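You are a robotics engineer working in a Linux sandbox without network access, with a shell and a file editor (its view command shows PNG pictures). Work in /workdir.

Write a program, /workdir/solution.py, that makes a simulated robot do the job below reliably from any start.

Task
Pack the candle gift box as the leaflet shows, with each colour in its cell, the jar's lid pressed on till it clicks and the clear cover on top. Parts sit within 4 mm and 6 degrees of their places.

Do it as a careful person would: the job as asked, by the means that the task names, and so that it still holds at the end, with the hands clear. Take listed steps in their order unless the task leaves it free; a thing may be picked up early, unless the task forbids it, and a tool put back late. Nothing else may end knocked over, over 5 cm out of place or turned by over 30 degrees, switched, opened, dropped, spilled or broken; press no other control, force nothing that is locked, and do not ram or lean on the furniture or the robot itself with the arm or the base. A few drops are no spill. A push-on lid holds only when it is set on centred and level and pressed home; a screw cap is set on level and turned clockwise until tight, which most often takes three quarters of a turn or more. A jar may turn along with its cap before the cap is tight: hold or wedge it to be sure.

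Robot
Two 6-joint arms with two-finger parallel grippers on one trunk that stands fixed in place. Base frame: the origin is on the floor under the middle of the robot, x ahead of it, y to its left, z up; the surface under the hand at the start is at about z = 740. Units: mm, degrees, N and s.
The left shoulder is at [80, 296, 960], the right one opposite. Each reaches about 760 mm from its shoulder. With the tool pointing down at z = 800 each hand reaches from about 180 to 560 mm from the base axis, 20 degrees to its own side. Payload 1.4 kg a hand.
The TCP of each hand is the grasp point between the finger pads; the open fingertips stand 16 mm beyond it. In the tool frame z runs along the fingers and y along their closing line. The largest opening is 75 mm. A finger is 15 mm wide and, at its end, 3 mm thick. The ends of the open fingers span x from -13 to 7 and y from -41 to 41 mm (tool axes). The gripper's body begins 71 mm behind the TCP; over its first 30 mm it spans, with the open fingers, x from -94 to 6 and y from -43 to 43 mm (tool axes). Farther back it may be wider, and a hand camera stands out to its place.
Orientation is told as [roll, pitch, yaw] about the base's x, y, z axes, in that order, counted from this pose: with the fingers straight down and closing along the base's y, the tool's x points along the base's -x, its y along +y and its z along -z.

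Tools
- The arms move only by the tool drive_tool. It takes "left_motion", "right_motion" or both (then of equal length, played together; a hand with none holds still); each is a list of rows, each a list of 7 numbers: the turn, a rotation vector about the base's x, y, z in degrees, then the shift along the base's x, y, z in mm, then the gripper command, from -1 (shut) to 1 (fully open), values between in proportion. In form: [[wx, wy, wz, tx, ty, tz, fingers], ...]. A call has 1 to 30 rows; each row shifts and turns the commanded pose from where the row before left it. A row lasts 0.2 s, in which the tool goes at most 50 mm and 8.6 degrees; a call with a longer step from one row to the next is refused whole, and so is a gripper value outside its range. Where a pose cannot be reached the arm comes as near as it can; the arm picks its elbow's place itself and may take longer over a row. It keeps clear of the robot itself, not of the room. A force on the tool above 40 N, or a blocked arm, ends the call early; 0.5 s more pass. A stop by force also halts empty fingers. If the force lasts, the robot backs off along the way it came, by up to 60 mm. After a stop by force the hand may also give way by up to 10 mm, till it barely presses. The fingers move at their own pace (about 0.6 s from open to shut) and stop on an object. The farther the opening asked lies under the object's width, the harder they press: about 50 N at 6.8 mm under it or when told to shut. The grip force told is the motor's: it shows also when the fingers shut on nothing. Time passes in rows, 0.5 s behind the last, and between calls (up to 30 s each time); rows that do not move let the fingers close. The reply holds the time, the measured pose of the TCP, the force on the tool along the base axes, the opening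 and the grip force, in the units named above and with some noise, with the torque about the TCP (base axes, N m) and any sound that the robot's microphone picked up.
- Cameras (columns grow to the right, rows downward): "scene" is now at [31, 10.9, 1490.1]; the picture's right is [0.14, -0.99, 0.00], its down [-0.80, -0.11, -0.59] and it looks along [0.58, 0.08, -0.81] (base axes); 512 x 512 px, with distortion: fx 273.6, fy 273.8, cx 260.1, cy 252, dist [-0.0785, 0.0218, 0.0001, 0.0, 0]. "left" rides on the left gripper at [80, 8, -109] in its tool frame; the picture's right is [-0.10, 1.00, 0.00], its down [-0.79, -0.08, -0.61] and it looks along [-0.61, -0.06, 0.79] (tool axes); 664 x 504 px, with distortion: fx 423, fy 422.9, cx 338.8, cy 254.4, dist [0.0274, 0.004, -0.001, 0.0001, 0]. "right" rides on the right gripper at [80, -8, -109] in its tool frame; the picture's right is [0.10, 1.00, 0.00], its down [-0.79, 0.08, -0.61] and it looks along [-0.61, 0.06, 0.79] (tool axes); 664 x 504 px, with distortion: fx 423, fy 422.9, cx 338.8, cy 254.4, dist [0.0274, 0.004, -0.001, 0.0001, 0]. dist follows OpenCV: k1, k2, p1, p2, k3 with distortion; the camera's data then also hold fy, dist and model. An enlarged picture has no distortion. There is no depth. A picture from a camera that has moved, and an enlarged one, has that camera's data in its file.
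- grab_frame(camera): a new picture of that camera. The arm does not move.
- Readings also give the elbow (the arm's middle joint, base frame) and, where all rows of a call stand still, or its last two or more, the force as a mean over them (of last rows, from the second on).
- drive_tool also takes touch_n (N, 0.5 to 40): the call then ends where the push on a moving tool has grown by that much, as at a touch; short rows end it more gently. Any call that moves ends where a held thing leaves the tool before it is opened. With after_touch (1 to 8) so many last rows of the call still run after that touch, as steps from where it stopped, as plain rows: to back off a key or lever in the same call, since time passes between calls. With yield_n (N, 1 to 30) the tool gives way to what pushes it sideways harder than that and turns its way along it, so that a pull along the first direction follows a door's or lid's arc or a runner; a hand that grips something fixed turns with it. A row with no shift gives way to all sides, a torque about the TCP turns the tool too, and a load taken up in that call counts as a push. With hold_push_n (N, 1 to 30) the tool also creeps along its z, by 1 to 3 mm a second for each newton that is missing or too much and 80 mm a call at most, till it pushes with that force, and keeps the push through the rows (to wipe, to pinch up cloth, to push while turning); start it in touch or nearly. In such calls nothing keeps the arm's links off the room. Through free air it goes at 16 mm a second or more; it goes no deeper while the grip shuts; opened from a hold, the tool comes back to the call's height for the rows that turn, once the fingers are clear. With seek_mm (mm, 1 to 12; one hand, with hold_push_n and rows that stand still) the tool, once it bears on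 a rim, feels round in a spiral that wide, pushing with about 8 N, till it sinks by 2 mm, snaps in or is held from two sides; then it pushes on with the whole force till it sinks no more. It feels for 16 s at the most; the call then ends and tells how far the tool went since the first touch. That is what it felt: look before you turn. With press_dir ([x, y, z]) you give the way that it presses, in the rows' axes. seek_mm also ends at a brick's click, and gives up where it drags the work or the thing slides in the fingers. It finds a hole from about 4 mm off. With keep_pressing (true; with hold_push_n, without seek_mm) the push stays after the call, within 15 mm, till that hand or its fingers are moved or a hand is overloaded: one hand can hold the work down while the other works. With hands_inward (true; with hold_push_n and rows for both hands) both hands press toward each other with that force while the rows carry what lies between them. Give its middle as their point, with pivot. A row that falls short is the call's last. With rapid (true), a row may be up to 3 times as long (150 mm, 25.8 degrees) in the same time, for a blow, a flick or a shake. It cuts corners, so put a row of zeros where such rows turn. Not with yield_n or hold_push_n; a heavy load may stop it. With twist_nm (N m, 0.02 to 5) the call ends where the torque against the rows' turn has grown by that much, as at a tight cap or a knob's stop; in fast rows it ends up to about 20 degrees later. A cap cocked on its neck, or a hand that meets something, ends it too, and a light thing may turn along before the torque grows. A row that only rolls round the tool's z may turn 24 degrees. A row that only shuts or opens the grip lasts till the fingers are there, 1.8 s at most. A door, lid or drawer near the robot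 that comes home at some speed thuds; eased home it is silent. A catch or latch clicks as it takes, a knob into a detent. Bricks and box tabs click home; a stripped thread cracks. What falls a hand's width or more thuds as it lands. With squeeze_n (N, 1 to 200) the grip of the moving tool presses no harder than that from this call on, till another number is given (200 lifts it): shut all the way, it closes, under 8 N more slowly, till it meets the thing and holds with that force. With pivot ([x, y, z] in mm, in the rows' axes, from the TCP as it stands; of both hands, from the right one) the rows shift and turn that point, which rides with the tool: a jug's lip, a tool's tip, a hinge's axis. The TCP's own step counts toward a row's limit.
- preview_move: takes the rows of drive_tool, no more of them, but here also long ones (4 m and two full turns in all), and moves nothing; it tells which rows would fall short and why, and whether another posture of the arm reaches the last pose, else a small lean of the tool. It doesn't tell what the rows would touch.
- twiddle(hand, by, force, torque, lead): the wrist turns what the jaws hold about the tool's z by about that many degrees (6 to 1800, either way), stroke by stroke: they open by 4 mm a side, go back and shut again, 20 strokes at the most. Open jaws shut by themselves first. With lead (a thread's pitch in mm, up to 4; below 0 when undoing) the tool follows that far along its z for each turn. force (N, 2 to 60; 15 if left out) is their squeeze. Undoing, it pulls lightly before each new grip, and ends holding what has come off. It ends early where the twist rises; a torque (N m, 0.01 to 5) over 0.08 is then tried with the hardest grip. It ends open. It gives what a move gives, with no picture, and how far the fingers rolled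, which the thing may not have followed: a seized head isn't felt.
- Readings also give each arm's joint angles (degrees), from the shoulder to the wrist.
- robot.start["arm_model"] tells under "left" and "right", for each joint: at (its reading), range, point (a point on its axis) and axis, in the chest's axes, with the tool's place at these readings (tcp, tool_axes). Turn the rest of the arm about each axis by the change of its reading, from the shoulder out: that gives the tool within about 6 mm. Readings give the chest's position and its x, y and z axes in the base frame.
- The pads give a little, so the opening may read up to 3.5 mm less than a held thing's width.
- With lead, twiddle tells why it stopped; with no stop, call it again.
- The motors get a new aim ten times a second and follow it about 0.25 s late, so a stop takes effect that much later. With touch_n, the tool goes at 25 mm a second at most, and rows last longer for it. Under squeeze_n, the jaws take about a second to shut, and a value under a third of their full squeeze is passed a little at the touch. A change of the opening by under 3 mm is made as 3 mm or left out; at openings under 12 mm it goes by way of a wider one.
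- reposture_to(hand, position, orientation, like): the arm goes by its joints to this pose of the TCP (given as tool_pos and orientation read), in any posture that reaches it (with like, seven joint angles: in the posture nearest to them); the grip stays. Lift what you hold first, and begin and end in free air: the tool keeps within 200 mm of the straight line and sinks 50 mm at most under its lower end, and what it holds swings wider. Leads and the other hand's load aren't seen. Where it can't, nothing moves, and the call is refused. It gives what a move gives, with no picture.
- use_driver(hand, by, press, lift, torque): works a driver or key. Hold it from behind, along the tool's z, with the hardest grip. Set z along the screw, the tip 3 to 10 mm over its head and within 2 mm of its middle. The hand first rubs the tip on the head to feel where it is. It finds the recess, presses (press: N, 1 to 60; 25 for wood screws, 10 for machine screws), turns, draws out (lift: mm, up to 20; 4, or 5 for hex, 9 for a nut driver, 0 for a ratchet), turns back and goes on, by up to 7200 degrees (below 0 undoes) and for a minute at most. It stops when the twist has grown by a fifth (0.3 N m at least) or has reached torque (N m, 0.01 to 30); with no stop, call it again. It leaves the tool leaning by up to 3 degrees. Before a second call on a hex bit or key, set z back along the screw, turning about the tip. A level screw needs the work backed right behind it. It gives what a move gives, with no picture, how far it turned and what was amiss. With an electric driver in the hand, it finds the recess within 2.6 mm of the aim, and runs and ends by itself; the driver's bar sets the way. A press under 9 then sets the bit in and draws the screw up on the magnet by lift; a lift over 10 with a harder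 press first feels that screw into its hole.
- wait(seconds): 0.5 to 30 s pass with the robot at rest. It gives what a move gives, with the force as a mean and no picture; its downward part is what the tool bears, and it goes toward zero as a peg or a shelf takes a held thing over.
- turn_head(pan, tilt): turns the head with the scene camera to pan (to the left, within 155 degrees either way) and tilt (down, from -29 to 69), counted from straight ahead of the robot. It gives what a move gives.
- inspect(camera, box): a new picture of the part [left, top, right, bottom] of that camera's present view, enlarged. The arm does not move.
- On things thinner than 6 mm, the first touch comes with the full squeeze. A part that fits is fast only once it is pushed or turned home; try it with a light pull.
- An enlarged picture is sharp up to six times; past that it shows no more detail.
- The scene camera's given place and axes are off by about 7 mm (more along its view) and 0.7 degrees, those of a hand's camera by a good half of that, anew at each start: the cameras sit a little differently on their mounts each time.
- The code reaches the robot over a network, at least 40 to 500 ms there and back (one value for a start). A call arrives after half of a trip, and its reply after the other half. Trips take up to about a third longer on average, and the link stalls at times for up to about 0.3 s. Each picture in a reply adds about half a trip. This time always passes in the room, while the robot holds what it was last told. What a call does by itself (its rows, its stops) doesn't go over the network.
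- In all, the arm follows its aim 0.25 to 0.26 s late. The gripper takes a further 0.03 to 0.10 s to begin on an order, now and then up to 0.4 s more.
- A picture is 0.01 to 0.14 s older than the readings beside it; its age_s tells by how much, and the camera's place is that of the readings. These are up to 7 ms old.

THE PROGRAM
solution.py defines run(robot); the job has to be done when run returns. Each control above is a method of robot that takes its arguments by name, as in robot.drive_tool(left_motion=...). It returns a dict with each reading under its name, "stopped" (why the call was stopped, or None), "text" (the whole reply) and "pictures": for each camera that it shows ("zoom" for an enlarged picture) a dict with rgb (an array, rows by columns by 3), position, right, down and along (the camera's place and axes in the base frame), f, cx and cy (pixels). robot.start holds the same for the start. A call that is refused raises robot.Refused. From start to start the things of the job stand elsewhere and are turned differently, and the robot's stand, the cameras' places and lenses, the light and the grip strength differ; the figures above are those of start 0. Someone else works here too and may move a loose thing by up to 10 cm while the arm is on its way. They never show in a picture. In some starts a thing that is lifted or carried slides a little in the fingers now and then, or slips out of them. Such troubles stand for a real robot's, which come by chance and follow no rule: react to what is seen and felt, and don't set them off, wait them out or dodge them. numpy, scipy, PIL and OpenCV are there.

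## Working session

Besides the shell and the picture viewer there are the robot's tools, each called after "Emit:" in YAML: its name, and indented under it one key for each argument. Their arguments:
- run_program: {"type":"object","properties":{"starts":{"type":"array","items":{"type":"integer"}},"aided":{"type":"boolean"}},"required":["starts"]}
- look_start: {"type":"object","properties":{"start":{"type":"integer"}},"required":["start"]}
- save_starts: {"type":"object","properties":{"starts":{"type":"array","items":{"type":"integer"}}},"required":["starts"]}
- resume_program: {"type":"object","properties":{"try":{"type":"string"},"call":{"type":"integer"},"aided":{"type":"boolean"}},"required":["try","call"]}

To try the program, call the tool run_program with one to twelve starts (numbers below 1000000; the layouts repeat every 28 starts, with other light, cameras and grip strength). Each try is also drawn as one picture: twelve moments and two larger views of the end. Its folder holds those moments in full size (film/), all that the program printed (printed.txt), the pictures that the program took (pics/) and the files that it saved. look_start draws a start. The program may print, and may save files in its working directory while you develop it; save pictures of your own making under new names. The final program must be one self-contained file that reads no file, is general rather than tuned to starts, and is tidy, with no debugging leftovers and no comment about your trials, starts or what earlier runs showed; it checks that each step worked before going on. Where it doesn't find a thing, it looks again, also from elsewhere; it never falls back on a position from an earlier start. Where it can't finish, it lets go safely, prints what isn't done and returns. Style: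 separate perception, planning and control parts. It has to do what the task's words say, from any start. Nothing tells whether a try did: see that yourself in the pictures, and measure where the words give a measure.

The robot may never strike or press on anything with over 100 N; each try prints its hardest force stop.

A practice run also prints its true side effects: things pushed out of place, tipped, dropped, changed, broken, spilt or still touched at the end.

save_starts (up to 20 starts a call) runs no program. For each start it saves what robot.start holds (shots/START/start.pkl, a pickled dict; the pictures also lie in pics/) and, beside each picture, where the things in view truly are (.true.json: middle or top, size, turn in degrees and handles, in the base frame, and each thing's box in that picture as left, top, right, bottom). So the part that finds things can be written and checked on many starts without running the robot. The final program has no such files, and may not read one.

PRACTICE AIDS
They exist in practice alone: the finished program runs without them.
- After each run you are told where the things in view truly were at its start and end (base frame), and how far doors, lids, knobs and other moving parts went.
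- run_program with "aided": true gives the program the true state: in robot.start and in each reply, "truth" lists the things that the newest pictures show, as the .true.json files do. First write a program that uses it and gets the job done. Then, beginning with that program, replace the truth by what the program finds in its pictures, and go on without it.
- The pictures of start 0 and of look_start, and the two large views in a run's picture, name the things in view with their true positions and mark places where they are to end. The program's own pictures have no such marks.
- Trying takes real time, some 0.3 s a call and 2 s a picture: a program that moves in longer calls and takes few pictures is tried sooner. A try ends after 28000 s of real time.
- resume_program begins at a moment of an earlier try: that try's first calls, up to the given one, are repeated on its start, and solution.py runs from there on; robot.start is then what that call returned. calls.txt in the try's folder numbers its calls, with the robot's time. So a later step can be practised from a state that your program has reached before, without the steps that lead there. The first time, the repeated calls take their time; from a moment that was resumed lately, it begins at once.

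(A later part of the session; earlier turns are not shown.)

View /tmp/m1.png

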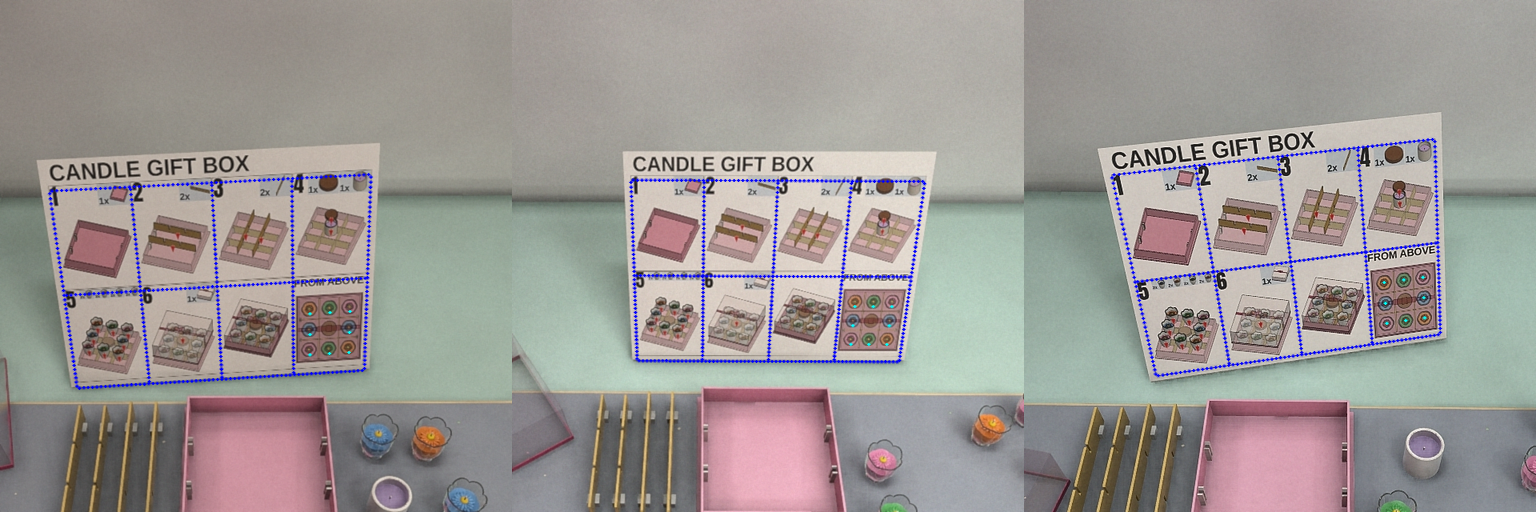

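```bash
cd /workdir; ls; wc -l src/*.py; ls runs
```

```text
build.py
cal_shape.py
dev.py
devscene.py
layouts.pkl
mont.py
pics
replay.py
runs
shots
solution.py
src
start0
  149 src/ctl.py
   27 src/devlog.py
  153 src/kin.py
  227 src/models.py
   28 src/p2.py
   24 src/p3.py
   27 src/p4.py
   79 src/p5.py
  106 src/p6.py
  114 src/p7.py
   16 src/p8.py
   94 src/plan.py
   37 src/probelib.py
  362 src/scene.py
  117 src/track.py
  266 src/vis.py
 1826 total
002_start3
003_start3
004_start5
005_start5
006_start5
007_start10
007_start4
008_start0
009_start0
010_start10
010_start13
010_start2
011_start1
011_start12
011_start14
011_start15
011_start16
011_start5
011_start8
011_start9
```

```bash
cd /workdir; cat src/kin.py src/vis.py
```

```text
import math
import numpy as np
import cv2
from scipy.spatial.transform import Rotation

# ---------------------------------------------------------------- geometry helpers

HANDS = ("left", "right")
SIDE = {"left": 1.0, "right": -1.0}
TOOL_DOWN = np.diag([-1.0, 1.0, -1.0])
UP = np.array([0.0, 0.0, 1.0])


def axis_rot(axis, degrees):
    """Rotation matrices about x (0), y (1) or z (2); takes a number or an array."""
    a = np.radians(np.asarray(degrees, float))
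    i, j = (axis + 1) % 3, (axis + 2) % 3
    m = np.zeros(a.shape + (3, 3))
    m[..., axis, axis] = 1.0
    m[..., i, i] = m[..., j, j] = np.cos(a)
    m[..., j, i] = np.sin(a)
    m[..., i, j] = -np.sin(a)
    return m


def exp_rot(degrees):
    return cv2.Rodrigues(np.radians(np.asarray(degrees, float)))[0]


def log_rot(m):
    return Rotation.from_matrix(m).as_rotvec(degrees=True)


def pose(rot=None, pos=(0.0, 0.0, 0.0)):
    t = np.eye(4)
    if rot is not None:
        t[:3, :3] = rot
    t[:3, 3] = pos
    return t


def inv(t):
    return pose(t[:3, :3].T, -t[:3, :3].T @ t[:3, 3])


def apply(t, points):
    return np.asarray(points, float) @ t[:3, :3].T + t[:3, 3]


def shifted(t, by):
    return pose(t[:3, :3], t[:3, 3] + by)


def nudged(t, six):
    """The pose turned about its own origin and shifted, both in the outer axes."""
    return pose(exp_rot(six[:3]) @ t[:3, :3], t[:3, 3] + six[3:6])


def gap(target, now):
    """Turn (degrees) and shift (mm) that lead from one pose to another."""
    return np.r_[log_rot(target[:3, :3] @ now[:3, :3].T), target[:3, 3] - now[:3, 3]]


def unit(v):
    v = np.asarray(v, float)
    return v / max(np.linalg.norm(v), 1e-9)


def norm(v):
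    return float(np.linalg.norm(v))


def wrap(degrees, period=360.0):
    return (degrees + period / 2) % period - period / 2


def yaw_of(t):
    return math.degrees(math.atan2(t[1, 0], t[0, 0]))


def tilt_of(t):
    return math.degrees(math.acos(np.clip(t[2, 2], -1, 1)))


def tool_rot(yaw, lean=0.0, side=0.0):
    """Fingers down, turned by yaw, leaning away from the camera and to the side."""
    return axis_rot(2, yaw) @ axis_rot(0, side) @ axis_rot(1, -np.asarray(lean, float)) @ TOOL_DOWN


# ---------------------------------------------------------------- arm kinematics

SHOULDER_OFFSET, UPPER_ARM, FOREARM, FOREARM_BEND, WRIST_LINK = 20.0, 264.0, 252.25, 13.76, 74.0
TCP_FROM_WRIST = np.array([44.0, 0.0, 166.3])
JOINT_LOW = np.array([-148.0, -88.0, 18.0, -88.0, 2.0, -118.0])
JOINT_HIGH = np.array([173.0, 118.0, 175.0, 88.0, 178.0, 118.0])


def arm_root(hand):
    return np.array([60.0, 300.0 * SIDE[hand], 960.0])


def arm_chain(hand, q):
    """Tool poses and the shoulder, elbow and two wrist points for rows of joint angles."""
    q = np.asarray(q, float)
    s = SIDE[hand]
    swing = axis_rot(2, -s * q[..., 0])
    shoulder = arm_root(hand) + SHOULDER_OFFSET * swing[..., :, 0]
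    elbow = shoulder + UPPER_ARM * (swing @ axis_rot(1, q[..., 1]))[..., :, 2]
    wrist = elbow + FOREARM * (swing @ axis_rot(1, q[..., 1] + q[..., 2] - FOREARM_BEND))[..., :, 2]
    link = swing @ axis_rot(1, q[..., 1] + q[..., 2] + q[..., 3])
    centre = wrist + WRIST_LINK * link[..., :, 2]
    rot = link @ axis_rot(0, -s * (q[..., 4] - 90.0)) @ axis_rot(2, -s * q[..., 5])
    t = np.zeros(q.shape[:-1] + (4, 4))
    t[..., :3, :3] = rot
    t[..., :3, 3] = centre + rot @ TCP_FROM_WRIST
    t[..., 3, 3] = 1.0
    return t, np.stack([shoulder, elbow, wrist, centre], -2)


def forward(hand, q):
    return arm_chain(hand, q)[0]


def inverse(hand, t):
    """Joint angles for tool poses, and the room left to the arm's full stretch (below 0: too far)."""
    s = SIDE[hand]
    rot = t[..., :3, :3]
    centre = t[..., :3, 3] - rot @ TCP_FROM_WRIST - arm_root(hand)
    azimuth = np.degrees(np.arctan2(centre[..., 1], centre[..., 0]))
    local = axis_rot(2, -azimuth) @ rot
    swing = -np.degrees(np.arcsin(np.clip(local[..., 1, 2], -1, 1)))
    pitch = np.degrees(np.arctan2(local[..., 0, 2], local[..., 2, 2])) % 360.0
    rest = axis_rot(0, -swing) @ axis_rot(1, -pitch) @ local
    roll = np.degrees(np.arctan2(rest[..., 1, 0], rest[..., 0, 0]))
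    out = np.hypot(centre[..., 0], centre[..., 1]) - SHOULDER_OFFSET - WRIST_LINK * np.sin(np.radians(pitch))
    up = centre[..., 2] - WRIST_LINK * np.cos(np.radians(pitch))
    span = np.hypot(out, up)
    bend = np.arccos(np.clip((span ** 2 - UPPER_ARM ** 2 - FOREARM ** 2) / (2 * UPPER_ARM * FOREARM), -1, 1))
    lift = np.degrees(np.arctan2(out, up) - np.arctan2(FOREARM * np.sin(bend), UPPER_ARM + FOREARM * np.cos(bend)))
    elbow = np.degrees(bend) + FOREARM_BEND
    q = np.stack([-s * azimuth, lift, elbow, pitch - lift - elbow, 90.0 - s * swing, -s * roll], -1)
    return q, UPPER_ARM + FOREARM - span


def joint_room(q):
    """Degrees left to the nearest joint limit."""
    return np.minimum(q - JOINT_LOW, JOINT_HIGH - q).min(-1)


def pose_slopes(locate, q):
    """How the pose locate(q) turns and shifts for a degree of each joint (6 by 6)."""
    poses = locate(q + 0.05 * np.vstack([np.zeros(6), np.eye(6)]))
    return np.stack([gap(t, poses[0]) for t in poses[1:]], 1) / 0.05
from kin import *

# ---------------------------------------------------------------- perception: pictures and edge fitting

# How an edge shows: the weights of red, green and blue, and for a line half its width in mm.
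RED, LIGHT, PINK, CARD, ORANGE, GREEN, BLUE, YELLOW, PALE, COOL, ANY, WIRE, TRIM = range(13)
LOOKS = np.array([[1, 0, 0, 0], [0.33, 0.33, 0.33, 0], [1.5, -1.5, 0, 0], [0, 1.5, -1.5, 0], [1, 0, -1, 0],
                  [-0.7, 1.2, -0.6, 0], [-1.2, 0, 1.2, 0], [0.3, 0.8, -0.9, 0], [0, 1, 0, 0], [0, 0, 1, 0],
                  [0.45, 0.45, 0.45, 0], [0.4, 0.4, 0.4, 1.3], [0, 0.6, 0, 2.6]], np.float32)


class View:
    """One picture with its lens. Camera axes: x right, y down, z along the view."""

    def __init__(self, pic):
        self.rgb = np.ascontiguousarray(pic["rgb"])
        self.height, self.width = self.rgb.shape[:2]
        self.focal = np.array([pic["f"], pic.get("fy", pic["f"])], float)
        self.centre = np.array([pic["cx"], pic["cy"]], float)
        self.dist = np.array(pic.get("dist", np.zeros(5)), float)
        u, _, vt = np.linalg.svd(np.array([pic["right"], pic["down"], pic["along"]], float).T)
        self.told = pose(u @ vt, pic["position"])
        self.camera = self.told
        self.blocked = np.zeros((self.height, self.width), bool)
        self.soft = cv2.GaussianBlur(self.rgb.astype(np.float32) / 255, (0, 0), 0.7)

    def project(self, points):
        xy = points[..., :2] / np.maximum(points[..., 2:], 1.0)
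        r2 = np.minimum((xy ** 2).sum(-1, keepdims=True), 2.5)
        k1, k2, p1, p2, _ = self.dist
        cross = 2 * xy[..., :1] * xy[..., 1:]
        bent = xy * (1 + k1 * r2 + k2 * r2 ** 2) + cross * [p1, p2] + (r2 + 2 * xy ** 2) * [p2, p1]
        return bent * self.focal + self.centre

    def rays(self, pixels):
        pixels = np.asarray(pixels, float)
        points = np.concatenate([(pixels - self.centre) / self.focal, np.ones(pixels.shape[:-1] + (1,))], -1)
        for _ in range(6):
            points[..., :2] += (pixels - self.project(points)) / self.focal
        return points

    def pixels_of(self, points):
        return self.project(apply(inv(self.camera), points))

    def on_level(self, pixels, z):
        """The points at the height z that these pixels show."""
        rays = self.rays(pixels) @ self.camera[:3, :3].T
        return self.camera[:3, 3] + rays * (z - self.camera[2, 3]) / np.minimum(rays[..., 2:], -1e-3)

    def inside(self, pixels, margin=3):
        return ((pixels >= margin) & (pixels <= [self.width - 1 - margin, self.height - 1 - margin])).all(-1)

    def free(self, pixels, margin=3):
        ok = self.inside(pixels, margin)
        at = np.rint(pixels[ok]).astype(int)
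        ok[ok] = ~self.blocked[at[:, 1], at[:, 0]]
        return ok


def take_picture(robot, camera, box=None):
    if box is None:
        return View(robot.grab_frame(camera=camera)["pictures"][camera])
    return View(robot.inspect(camera=camera, box=[int(v) for v in box])["pictures"]["zoom"])


def sample(image, pixels):
    shape = pixels.shape[:-1]
    if not pixels.size:
        return np.zeros(shape + image.shape[2:], np.float32)
    flat = pixels.reshape(shape[0], -1, 2).astype(np.float32)
    return cv2.remap(image, flat, None, cv2.INTER_LINEAR, borderMode=cv2.BORDER_REPLICATE).reshape(shape + image.shape[2:])


def saturation(colours):
    return np.ptp(colours, axis=-1) / (colours.max(-1) + 0.03)


class Edges:
    """Points on a model's edges: place, direction, the side on which a channel is higher, that channel."""

    def __init__(self, rows=None):
        self.rows = np.zeros((0, 10)) if rows is None else rows

    def add(self, points, along, high, kind):
        points = np.reshape(points, (-1, 3))
        parts = [np.broadcast_to(np.asarray(v, float), points.shape) for v in (points, along, high)]
        self.rows = np.vstack([self.rows, np.hstack(parts + [np.full((len(points), 1), kind)])])
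        return self

    def line(self, a, b, high, kind, step=4.0):
        a, b = np.asarray(a, float), np.asarray(b, float)
        n = max(1, int(norm(b - a) / step))
        return self.add(a + np.outer((np.arange(n) + 0.5) / n, b - a), unit(b - a), high, kind)

    def ring(self, radius, z, high, kind, keep=None, step=2.5):
        """A level circle; high counts outward and upward, and keep(outward directions) picks its points."""
        angles = np.linspace(0, 2 * math.pi, max(12, int(2 * math.pi * radius / step)), endpoint=False)
        out = np.stack([np.cos(angles), np.sin(angles), 0 * angles], 1)
        out = out if keep is None else out[keep(out)]
        return self.add(out * radius + UP * z, out[:, [1, 0, 2]] * [-1, 1, 0], out * high[0] + UP * high[1], kind)

    def outline(self, eye, profile, kind, sense=1, step=2.5):
        """The outline of a convex round body (radius, z from the foot up); sense 1: the channel is higher inside."""
        profile = np.asarray(profile, float)
        faces = [(0.0, -1.0)] + [unit([b[1] - a[1], a[0] - b[0]]) for a, b in zip(profile, profile[1:])] + [(0.0, 1.0)]
        for (radius, z), below, above in zip(profile, faces, faces[1:]):
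            def facing(out, face):
                return (out @ eye - radius) * face[0] + (eye[2] - z) * face[1]
            self.ring(radius, z, -sense * unit(np.add(below, above)), kind,
                      lambda out: facing(out, below) * facing(out, above) < 0, step)
        for a, b, face in zip(profile, profile[1:], faces[1:]):
            cosine = (a[0] - face[1] * (eye[2] - a[1]) / face[0]) / max(norm(eye[:2]), 1e-6)
            for side in (1, -1) if abs(cosine) < 1 else ():
                out = axis_rot(2, math.degrees(math.atan2(eye[1], eye[0]) + side * math.acos(cosine)))[:, 0]
                self.line(out * a[0] + UP * a[1], out * b[0] + UP * b[1], -sense * (out * face[0] + UP * face[1]), kind, step)
        return self

    def ball(self, eye, centre, radius, kind, count=20):
        toward = unit(eye - centre)
        first = unit(np.cross(toward, [0.3, 0.5, 0.8]))
        angles = np.linspace(0, 2 * math.pi, count, endpoint=False)[:, None]
        out = np.cos(angles) * first + np.sin(angles) * np.cross(toward, first)
        return self.add(centre + radius * out, np.cross(toward, out), -out, kind)

    def without_hidden(self, eye, blocks, into=np.eye(4)):
        """Drops the points behind any block (low corner, high corner); `into` leads to the blocks' frame."""
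        if not len(blocks) or not len(self.rows):
            return self
        blocks, eye = np.asarray(blocks, float), apply(into, eye)
        ray = apply(into, self.rows[:, :3])[:, None] - eye
        ray = np.where(np.abs(ray) < 1e-9, 1e-9, ray)
        a, b = (blocks[:, 0] + 0.02 - eye) / ray, (blocks[:, 1] - 0.02 - eye) / ray
        enter, leave = np.minimum(a, b).max(-1), np.maximum(a, b).min(-1)
        return Edges(self.rows[~((enter < leave) & (enter < 1) & (leave > 0)).any(1)])


class Sight:
    """A model in one picture: model(eye) gives its visible edges, place(x) its pose in the camera's axes."""

    def __init__(self, view, model, place, sigma=1.0):
        self.view, self.model, self.place, self.sigma = view, model, place, sigma

    def lay_out(self, x):
        t = self.place(x)
        rows = self.model(inv(t)[:3, 3]).rows
        points = apply(t, rows[:, :3])
        pixels = self.view.project(points)
        along = self.view.project(points + 0.2 * rows[:, 3:6] @ t[:3, :3].T) - pixels
        high = self.view.project(points + 0.2 * rows[:, 6:9] @ t[:3, :3].T) - pixels
        along /= np.maximum(np.linalg.norm(along, axis=1, keepdims=True), 1e-9)
        across = along[:, ::-1] * [1, -1]
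        across *= np.where((across * high).sum(1) < 0, -1.0, 1.0)[:, None]
        keep = (points[:, 2] > 20) & self.view.free(pixels)
        self.scale = self.view.focal[0] / points[keep, 2]
        self.seen = keep.mean() if len(keep) else 0.0
        return rows[keep], pixels[keep], along[keep], across[keep]

    def response(self, kinds, pixels, along, across, offsets):
        """How much the picture looks like each edge at these offsets across it."""
        grid = (pixels[:, None, None] + offsets[:, None, None] * across[:, None, None]
                + np.arange(-2, 3)[:, None] * along[:, None, None])
        profile = sample(self.view.soft, grid).mean(2)
        looks = LOOKS[kinds]
        step = (profile[:, 2:] - profile[:, :-2]) * looks[:, None, :3]
        result = np.where((kinds == ANY)[:, None], np.linalg.norm(step, axis=2), step.sum(2))
        for kind in (WIRE, TRIM):
            line = kinds == kind
            if line.any():
                aside = (np.maximum(LOOKS[kind, 3] * self.scale, 1.8)[:, None] * across)[line, None, None]
                one, two = ((sample(self.view.soft, grid[line] + s * aside).mean(2) - profile[line]) * LOOKS[kind, :3]
                            for s in (1, -1))
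                depth = np.minimum(one, two).max(2)
                if kind == WIRE:
                    depth = np.sqrt(np.maximum((one * two).sum(2), 0)) * np.exp(-(saturation(profile[line]) / 0.4) ** 2)
                result[line] = depth[:, 1:-1]
        return result

    def match(self, x, reach, floor=0.012):
        """Looks across each edge for the nearest clear step of the right sense."""
        rows, pixels, along, across = self.lay_out(x)
        self.tried = len(rows)
        offsets = np.arange(-reach - 1.5, reach + 1.6, 0.5)
        slope = self.response(rows[:, 9].astype(int), pixels, along, across, offsets)
        left, mid, right = slope[:, :-2], slope[:, 1:-1], slope[:, 2:]
        peak = (mid >= left) & (mid > right) & (mid > floor)
        merit = peak * np.sqrt(np.maximum(mid, 0)) * np.exp(-0.7 * (offsets[2:-2] / reach) ** 2)
        i, j = np.arange(len(rows)), merit.argmax(1) if len(rows) else np.zeros(0, int)
        shift = offsets[2:-2][j] + 0.25 * (left - right)[i, j] / np.minimum((left - 2 * mid + right)[i, j], -1e-9)
        found = pixels + np.clip(shift, -reach - 1, reach + 1)[:, None] * across
        good = (merit[i, j] > 0) & self.view.free(found)
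        self.points, self.found, self.across = rows[good, :3], found[good], across[good]
        self.weight = np.minimum(mid[i, j][good] / (3 * floor), 1.0)

    def residual(self, x):
        return ((self.view.project(apply(self.place(x), self.points)) - self.found) * self.across).sum(1)


class Fit:
    """The unknowns, what the pictures tell of them, and how many edge points (and what share) agree."""

    def __init__(self, x, info, prior, score, tried):
        self.x, self.info, self.score = x, info, score
        self.cov = np.linalg.inv(info + prior)
        self.surprise = float(x @ prior @ x)
        self.share = score / max(tried, 1)


def fit_edges(sights, start, spread, reaches=(8, 4, 2.5, 2)):
    """Moves the unknowns x till the models' edges lie on the pictures'; spread is the prior's."""
    x = np.array(start, float)
    spread = np.asarray(spread, float)
    prior = np.diag(spread ** -2.0) if spread.ndim == 1 else np.linalg.inv(spread)

    def residual(at):
        return np.concatenate([s.residual(at) for s in sights])

    for reach in reaches:
        for s in sights:
            s.match(x, reach)
        strength = np.concatenate([s.weight for s in sights])
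        base = np.concatenate([s.weight / s.sigma ** 2 for s in sights])
        r = residual(x)
        slope = np.stack([(residual(x + 0.01 * e) - r) / 0.01 for e in np.eye(len(x))], 1)
        for scale in (0.6, 0.35, 0.25, 0.25):
            w = base / (1 + (r / (scale * reach)) ** 2) ** 2
            info = slope.T @ (slope * w[:, None])
            step = -np.linalg.solve(info + prior, slope.T @ (w * r) + prior @ x)
            x, r = x + step, r + slope @ step
    return Fit(x, info, prior, float((strength * np.exp(-0.5 * (r / 0.6) ** 2)).sum()), sum(s.tried for s in sights))


def best_shifts(sight, x, reach, count=4, turns=(0.0,)):
    """Turns of the camera (rotation vectors) that bring the model's outline onto the picture's."""
    view = sight.view
    rows, pixels, _, across = sight.lay_out(x)
    rows, pixels, across = (v[rows[:, 9] < ANY] for v in (rows, pixels, across))
    if len(rows) < 8:
        return []
    stride = max(1, int(reach / 20))
    steps = np.arange(-reach, reach + 1, stride)
    pad = int(reach + 60)
    slopes = {}
    for kind in np.unique(rows[:, 9]).astype(int):
        soft = cv2.GaussianBlur(view.soft @ LOOKS[kind, :3], (0, 0), 0.8 * stride)
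        g = np.dstack([cv2.Sobel(soft, cv2.CV_32F, 1, 0), cv2.Sobel(soft, cv2.CV_32F, 0, 1)]) / 8
        g /= np.linalg.norm(g, axis=2, keepdims=True) + 0.02 / stride
        g[view.blocked] = 0
        slopes[kind] = np.pad(g, ((pad, pad), (pad, pad), (0, 0)))
    middle = pixels.mean(0)
    found = []
    for turn in turns:
        spin = axis_rot(2, turn)[:2, :2]
        at = np.rint((pixels - middle) @ spin.T + middle).astype(int) + pad + steps[0]
        total = np.zeros((len(steps), len(steps)), np.float32)
        span = len(steps) * stride
        for (u, v), n, kind in list(zip(at, (across @ spin.T).astype(np.float32), rows[:, 9]))[::1 + len(rows) // 250]:
            patch = slopes[int(kind)][max(v, 0):v + span:stride, max(u, 0):u + span:stride]
            if patch.shape[:2] == total.shape:
                total += np.maximum(patch @ n, 0) ** 3
        for v, u in zip(*np.nonzero(total >= cv2.dilate(total, np.ones((5, 5))))):
            found.append((total[v, u], turn, steps[u], steps[v]))
    result = []
    for _, turn, du, dv in sorted(found, reverse=True)[:count]:
        before, after = (unit(r) for r in view.rays([middle, middle + [du, dv]]))
        result.append(log_rot(exp_rot(np.degrees(np.cross(before, after))) @ exp_rot(before * turn)))
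    return result
```

```bash
cd /workdir; cat src/models.py src/track.py
```

```text
from vis import *

# ---------------------------------------------------------------- perception: the shapes of the parts
# Every part's frame has its origin under its middle, with z up.

BOARD_Z, TABLE_Z = 749.0, 740.0
FLANGE, BOX_OUT, BOX_IN = np.array([102.0, 96.0]), np.array([96.0, 90.0]), np.array([93.0, 87.0])
FLANGE_TOP, BOX_FLOOR, BOX_TOP = 4.0, 5.0, 39.0
PITCH = np.array([62.0, 58.0])
BOARD_HALF, MAT_HALF = np.array([150.0, 440.0]), np.array([145.7, 435.3])
RACK = [(35.0, y, 0.0) for y in (106.0, 139.0, 172.0, 205.0)]
CARD_HEIGHT, CARD_HALF = 34.0, 1.5
KNOT_TOP = 90.0
# Half the length, half the width and the height of each kind of part.
SIZES = {"short": (86.0, CARD_HALF, CARD_HEIGHT), "long": (92.0, CARD_HALF, CARD_HEIGHT), "jar": (23.0, 23.0, 48.0),
         "lid": (23.0, 23.0, 16.0), "tulip": (22.0, 22.0, 54.0), "cover": (94.0, 100.0, 72.0)}
CARDS, ROUND = ("short", "long"), ("jar", "lid", "tulip")
WAX = {"orange": ORANGE, "green": GREEN, "blue": BLUE, "pink": PINK}
WAX_PROFILE = [(12.0, 8.5), (16.2, 16.0), (18.1, 24.0), (18.3, 37.2)]
LEAFLET_HALF, LEAFLET_HEIGHT, LEAFLET_SLOPE = 210.5, 301.0, 60.0
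FINGER_FRONT, FINGER_TIP = 6.5, 15.8
FULL_OPENING = 75.0


def box_blocks():
    blocks = [[[-FLANGE[0], -FLANGE[1], 0], [FLANGE[0], FLANGE[1], FLANGE_TOP]]]
    for axis in (0, 1):
        for sign in (1, -1):
            out, along = np.eye(3)[axis] * sign, np.eye(3)[1 - axis] * BOX_OUT[1 - axis]
            corners = np.array([out * BOX_IN[axis] - along, out * BOX_OUT[axis] + along + UP * BOX_TOP])
            blocks.append([corners.min(0), corners.max(0)])
    return blocks


def box_edges(eye, covers=()):
    """Rim, flange and floor lines of the box; covers are further blocks that hide them."""
    edges = Edges()
    for axis in (0, 1):
        for sign in (1, -1):
            out, along = np.eye(3)[axis] * sign, np.eye(3)[1 - axis]
            lines = [(BOX_OUT, BOX_TOP, -out, RED), (BOX_IN, BOX_TOP, out, RED)]
            lines.append((FLANGE, 0.0, UP, PINK) if eye @ out > FLANGE[axis] else (FLANGE, FLANGE_TOP, -out, PINK))
            if eye @ out < BOX_IN[axis] - 10:
                lines.append((BOX_IN, FLANGE_TOP + 0.3, -out, RED))
            for half, z, high, kind in lines:
                middle = out * half[axis] + UP * z
                edges.line(middle - along * half[1 - axis], middle + along * half[1 - axis], high, kind,
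                           8.0 if half is BOX_IN and z < BOX_TOP else 4.0)
    for x in PITCH[0] / 2 * np.array([1, -1]):
        for sign in (1, -1):
            if eye[1] * sign < BOX_IN[1] - 30:
                for dx, side in ((5.6, -1), (1.8, 1), (-1.8, -1), (-5.6, 1)):
                    foot = np.array([x + dx, sign * (BOX_IN[1] - 6), 0])
                    edges.line(foot + UP * 16, foot + UP * 28, [side, 0, 0], LIGHT, 3.0)
    return edges.without_hidden(eye, box_blocks() + list(covers))


def card_edges(eye, kind):
    """Outline and top face of a divider, with its length along x."""
    half = SIZES[kind][0]
    slot = PITCH[1] / 2 if kind == "short" else PITCH[0] / 2
    whole, broken = [(-half, half)], [(-half, -slot - 5), (5 - slot, slot - 5), (slot + 5, half)]
    top, bottom = (broken, whole) if kind == "short" else (whole, broken)
    edges = Edges()
    for sign in (1, -1):
        y = sign * CARD_HALF
        facing = eye[1] * sign > CARD_HALF
        for a, b in top:
            edges.line([a, y, CARD_HEIGHT], [b, y, CARD_HEIGHT], [0, -sign, 0], LIGHT if facing else CARD, 3.0)
        for a, b in bottom if facing else []:
            edges.line([a, y, 0], [b, y, 0], UP, CARD, 3.0)
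        x = sign * half
        if eye[0] * sign > half:
            for side in (1, -1):
                if eye[1] * side <= CARD_HALF:
                    edges.line([x, side * CARD_HALF, 1], [x, side * CARD_HALF, CARD_HEIGHT], [0, -side, 0], CARD, 1.5)
            edges.line([x, -0.6, 0], [x, 0.6, 0], UP, CARD, 0.2)
        else:
            if abs(eye[1]) > CARD_HALF:
                y = math.copysign(CARD_HALF, eye[1])
                edges.line([x, y, 1], [x, y, CARD_HEIGHT], [-sign, 0, 0], CARD, 1.5)
            edges.line([x, -0.6, CARD_HEIGHT], [x, 0.6, CARD_HEIGHT], [-sign, 0, 0], CARD, 0.2)
    return edges


def card_places(kind):
    """Where the dividers of a kind stand in the box's frame."""
    if kind == "short":
        return [pose(axis_rot(2, 90), (s * PITCH[0] / 2, 0, BOX_FLOOR)) for s in (1, -1)]
    return [pose(None, (0, s * PITCH[1] / 2, BOX_FLOOR)) for s in (-1, 1)]


def wax_edges(eye, colour):
    return Edges().outline(eye, WAX_PROFILE, WAX[colour])


def tulip_edges(eye, colour):
    """The wax, its yellow heart and the glass's rim of six lobes."""
    def rim(angles):
        dip = 1 - np.abs(np.cos(3 * angles)) ** 0.77
        radius = 21.8 - 1.6 * dip
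        return np.stack([radius * np.cos(angles), radius * np.sin(angles), 55.3 - 5.1 * dip], 1)

    angles = np.radians(np.arange(2.5, 360, 5))
    angles = angles[np.abs(np.cos(3 * angles)) > 0.15]
    along = rim(angles + 1e-3) - rim(angles)
    edges = wax_edges(eye, colour).add(rim(angles), along / np.linalg.norm(along, axis=1, keepdims=True), UP, WIRE)
    return edges.ball(eye, UP * 42.5, 3.9, YELLOW) if unit(eye - UP * 42.5)[2] > 0.3 else edges


def jar_edges(eye):
    edges = Edges().outline(eye, [(22.0, 0.0), (22.9, 1.0), (22.9, 46.8), (22.0, 47.8)], ANY)
    if eye[2] > 55:
        edges.ring(19.3, 47.1, (1, 0), PALE).ring(22.9, 47.4, (-0.7, 0.7), LIGHT, lambda out: out @ eye > 30)
    return edges


def lid_edges(eye):
    edges = Edges().outline(eye, [(22.8, 6.0), (22.8, 14.6), (21.8, 15.8)], COOL, -1, 1.8)
    return edges.ring(22.8, 14.9, (-0.7, 0.7), ANY, lambda out: out @ eye > 30)


def cover_edges(eye):
    """The dark trim round the foot, and the ribbon, which runs along x."""
    edges = Edges()
    for s in (1, -1):
        edges.line([-93, s * 99, 2.5], [93, s * 99, 2.5], UP, TRIM)
        for u in (1, -1):
            edges.line([s * 93, u * 99, 2.5], [s * 93, u * 9, 2.5], UP, TRIM)
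            edges.line([s * 42, u * 5, 71.2], [s * 93, u * 5, 71.2], [0, u, 0], PALE, 3.0)
            if abs(eye[0] - s * 93) > 0.25 * norm(eye):
                edges.line([s * 93.5, u * 5, 6], [s * 93.5, u * 5, 70], [0, u, 0], PALE, 3.0)
        if eye[0] * s < 93:
            edges.line([s * 93.5, -3, 71.2], [s * 93.5, 3, 71.2], [s, 0, 0], PALE, 1.0)
    return edges.without_hidden(eye, [[[-37, -10, 72], [37, 10, KNOT_TOP]]])


def board_edges(eye):
    edges = Edges()
    for axis in (0, 1):
        for sign in (1, -1):
            out, along = np.eye(3)[axis] * sign, np.eye(3)[1 - axis] * (MAT_HALF[1 - axis] - 12)
            edges.line(out * MAT_HALF[axis] - along, out * MAT_HALF[axis] + along, out, ORANGE, 8.0 - 4.0 * axis)
    return edges


def leaflet_edges(eye):
    """The lines that frame the leaflet's eight pictures; x runs up the sheet."""
    edges = Edges()
    for x in (7.0, 138.7, 270.7):
        edges.line([x, -201.2, 0], [x, 202.6, 0], [1, 0, 0], WIRE, 6.0)
    for y in (202.6, 102.1, 0.4, -100.7, -201.2):
        edges.line([7.0, y, 0], [270.7, y, 0], [0, 1, 0], WIRE, 6.0)
    return edges


class Part:
    """A loose part, its pose, and the covariance of that pose about the part's middle."""

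    def __init__(self, kind, place, colour=None):
        self.kind, self.pose, self.colour = kind, place, colour
        self.size = np.array(SIZES[kind])
        self.to_middle = pose(None, UP * self.size[2] / 2)
        self.cov = np.eye(6)
        self.share = 0.0

    @property
    def name(self):
        return " ".join(filter(None, (self.colour, self.kind, "divider" if self.kind in CARDS else None)))

    @property
    def middle(self):
        return apply(self.pose, UP * self.size[2] / 2)

    def nudged(self, place, six):
        return nudged(place @ self.to_middle, six) @ inv(self.to_middle)

    def edges(self, eye):
        if self.kind in CARDS:
            return card_edges(eye, self.kind)
        if self.kind == "tulip":
            return tulip_edges(eye, self.colour)
        return {"jar": jar_edges, "lid": lid_edges, "cover": cover_edges}[self.kind](eye)

    def corners(self):
        """Points whose convex hull is the part, in its own frame."""
        x, y, height = self.size
        if self.kind not in ROUND:
            return np.array([[a, b, z] for a in (-x, x) for b in (-y, y) for z in (0, height)])
        levels = [(13, 0), (20, 22), (x, height)] if self.kind == "tulip" else [(x, 0), (x, height)]
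        return np.vstack([axis_rot(2, np.arange(0, 360, 30))[:, :, 0] * r + UP * z for r, z in levels])

    def screen(self, frame):
        """A block in the given frame that stands for the part where it hides other things."""
        points = apply(inv(frame) @ self.pose, self.corners() * ([0.8, 0.8, 1] if self.kind in ROUND else 1))
        return [points.min(0), points.max(0)]


def finger_edges(opening):
    """Outline of the two fingers as the hand's camera sees it, in the tool frame."""
    outer = np.array([[FINGER_FRONT, 3.0, 13.3], [FINGER_FRONT, 8.05, -13.5], [FINGER_FRONT, 19.86, -41.2]])
    inner = np.array([[2.4, 0, FINGER_TIP], [-4.5, 0, FINGER_TIP], [-13.6, 0, 6.0], [-20.6, 0, -3.1]])
    edges = Edges()
    for sign in (1, -1):
        for curve, high in ((outer, [0, sign, 0]), (inner, [-1, 0, 1])):
            curve = (curve + [0, opening / 2, 0]) * [1, sign, 1]
            for a, b in zip(curve, curve[1:]):
                edges.line(a, b, high, LIGHT, 1.0)
    return edges


def finger_solids(opening):
    """Corner points of the convex pieces of both fingers, in the tool frame."""
    tip = [[6.5, 0, 15.8], [-4.5, 0, 15.8], [6.5, 3, 15.8], [-4.5, 3, 15.8], [6.5, 0, -13.5], [6.5, 8, -13.5], [-32, 0, -13.5]]
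    root = [[6.5, 0, -13.5], [6.5, 8, -13.5], [-32, 0, -13.5], [6.5, 25, -52], [6.5, 25, -70], [6.5, 0, -70], [-60, 0, -43]]
    return [(np.array(piece, float) + [0, opening / 2, 0]) * [1, sign, 1] for piece in (tip, root) for sign in (1, -1)]


def block_out(view, solids, margin=4):
    """Marks the pixels covered by convex solids (points in the camera's axes) as unusable."""
    mask = np.zeros((view.height, view.width), np.uint8)
    for points in solids:
        points = points[points[:, 2] > 5]
        if len(points) >= 3:
            pixels = np.clip(view.project(points), -4000, 4000).astype(np.int32)
            cv2.fillConvexPoly(mask, cv2.convexHull(pixels), 1)
    view.blocked = view.blocked | (cv2.dilate(mask, np.ones((2 * margin + 1,) * 2, np.uint8)) > 0)
from models import *

# ---------------------------------------------------------------- perception: where a hand truly is


def camera_mount(hand):
    s = SIDE[hand]
    axes = np.array([[-0.0975 * s, -0.787, -0.6092], [0.9952, -0.077 * s, -0.0597 * s], [0.0, -0.6121, 0.7908]])
    u, _, vt = np.linalg.svd(axes)
    return pose(u @ vt, (80.0, 7.8 * s, -109.2))


class HandTracker:
    """Kalman filter for what separates a hand's true pose from its readings.

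    State: joint offsets, a shift of the whole arm, the camera's error on its mount, and the
    joints' momentary slack, which is forgotten as the arm moves on.
    """

    OFFSETS, SHIFT, MOUNT, SLACK = slice(0, 6), slice(6, 9), slice(9, 15), slice(15, 21)
    SLACK_SPREAD = np.array([0.1, 0.15, 0.15, 0.2, 0.15, 0.15])

    def __init__(self, hand):
        self.hand = hand
        self.nominal = camera_mount(hand)
        self.x = np.zeros(21)
        spread = np.r_[0.8, 1.3, 1.0, 4.0, 3.0, 2.5, 8.0, 8.0, 8.0, 0.4, 0.4, 0.4, 3.5, 2.5, 4.5, self.SLACK_SPREAD]
        # The offsets turn the hand much but shift it little in the middle of its work.
        usual = inverse(hand, pose(tool_rot(0), (400.0, 220.0 * SIDE[hand], 850.0)))[0]
        link = np.eye(21)
        link[self.SHIFT, self.OFFSETS] = -(forward(hand, usual + np.eye(6))[:, :3, 3] - forward(hand, usual)[:3, 3]).T
        self.cov = link @ np.diag(spread ** 2) @ link.T

    def tool(self, q, x=None):
        x = self.x if x is None else x
        t = forward(self.hand, np.asarray(q) + x[self.OFFSETS] + x[self.SLACK])
        t[..., :3, 3] += x[self.SHIFT]
        return t

    def chain(self, q):
        t, points = arm_chain(self.hand, np.asarray(q) + self.x[self.OFFSETS] + self.x[self.SLACK])
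        t[..., :3, 3] += self.x[self.SHIFT]
        return t, points + self.x[self.SHIFT]

    def mount(self, x=None):
        return nudged(self.nominal, (self.x if x is None else x)[self.MOUNT])

    def camera(self, q, x=None):
        return self.tool(q, x) @ self.mount(x)

    def solve(self, tools):
        """The readings at which the hand truly has these poses, and the room left to the limits."""
        tools = np.array(tools, float)
        tools[..., :3, 3] -= self.x[self.SHIFT]
        q, stretch = inverse(self.hand, tools)
        q = q - self.x[self.OFFSETS] - self.x[self.SLACK]
        return q, np.minimum(stretch, joint_room(q))

    def moved(self, degrees):
        keep = math.exp(-degrees / 25.0)
        self.x[self.SLACK] *= keep
        self.cov[self.SLACK] *= keep
        self.cov[:, self.SLACK] *= keep
        self.cov[self.SLACK, self.SLACK] += np.diag(self.SLACK_SPREAD ** 2 * (1 - keep ** 2))

    def linearised(self, locate):
        """The pose locate(state), its slope over the state, and its covariance."""
        now = locate(self.x)
        slope = np.stack([gap(locate(self.x + 0.01 * e), now) / 0.01 for e in np.eye(len(self.x))], 1)
        return now, slope, slope @ self.cov @ slope.T + np.diag([1e-4] * 3 + [1e-3] * 3)

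    def doubt(self, q):
        """Standard deviations of the tool's turn and place."""
        return np.sqrt(np.diag(self.linearised(lambda x: self.tool(q, x))[2]))

    def absorb(self, slope, spread, fit):
        inverse_spread = np.linalg.inv(spread)
        gain = self.cov @ slope.T @ inverse_spread
        self.x = self.x + gain @ fit.x
        self.cov = self.cov - gain @ (spread - np.linalg.inv(inverse_spread + fit.info)) @ gain.T
        self.cov = (self.cov + self.cov.T) / 2

    def learn_mount(self, view, opening):
        """Finds the camera's place on the hand from the outline of the open fingers."""
        now, slope, spread = self.linearised(self.mount)
        sight = Sight(view, lambda eye: finger_edges(opening), lambda x: inv(nudged(now, x)), 1.5)
        starts = [np.r_[0, 0, 0, now[:3, :3] @ np.cross(np.radians(w), [0, 0, -150])]
                  for w in best_shifts(sight, np.zeros(6), 30, 3)]
        fits = [fit_edges([sight], x, spread, (16, 10, 6, 3, 2, 2)) for x in starts]
        fit = max(fits, key=lambda f: f.score, default=None)
        if fit is None or fit.share < 0.6:
            return False
        self.absorb(slope, spread, fit)
        return True

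    def block_hand(self, view, opening):
        to_camera = inv(self.mount())
        rail = np.array([[x, y, z] for x in (-20, 8) for y in (-75, 75) for z in (-58, -90)], float)
        block_out(view, [apply(to_camera, s) for s in finger_solids(opening) + [rail]])

    def learn_pose(self, view, q, things):
        """Corrects the state from known things (model, pose) in a picture taken at the readings q."""
        now, slope, spread = self.linearised(lambda x: self.camera(q, x))
        sights = [Sight(view, model, lambda x, t=t: inv(nudged(now, x)) @ t, 1.6) for model, t in things]
        lever = np.hstack([np.cross(np.eye(3), 200 * now[:3, 2]).T * math.pi / 180, np.eye(3)])
        blur = math.sqrt(np.trace(lever @ spread @ lever.T)) * view.focal[0] / 200
        fit = fit_edges(sights, np.zeros(6), spread, (6, 4, 2.5, 2, 2))
        if blur > 4 or fit.share < 0.5:
            turns = (-6, -3, 0, 3, 6) if blur > 15 else (0,)
            starts = best_shifts(sights[0], np.zeros(6), int(np.clip(2.5 * blur, 20, 90)), 8 if blur > 15 else 3, turns)
            fits = [fit_edges(sights, np.r_[-now[:3, :3] @ w, 0, 0, 0], spread, (12, 8, 5, 3, 2, 2)) for w in starts]
            fit = max(fits + [fit], key=lambda f: f.score - f.x @ np.linalg.solve(spread, f.x))
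        fit.surprise = float(fit.x @ np.linalg.solve(spread, fit.x))
        fit.good = fit.score > 35 and fit.share > (0.62 if blur > 15 else 0.4) and fit.surprise < 60
        if fit.good:
            self.absorb(slope, spread, fit)
        return fit
```

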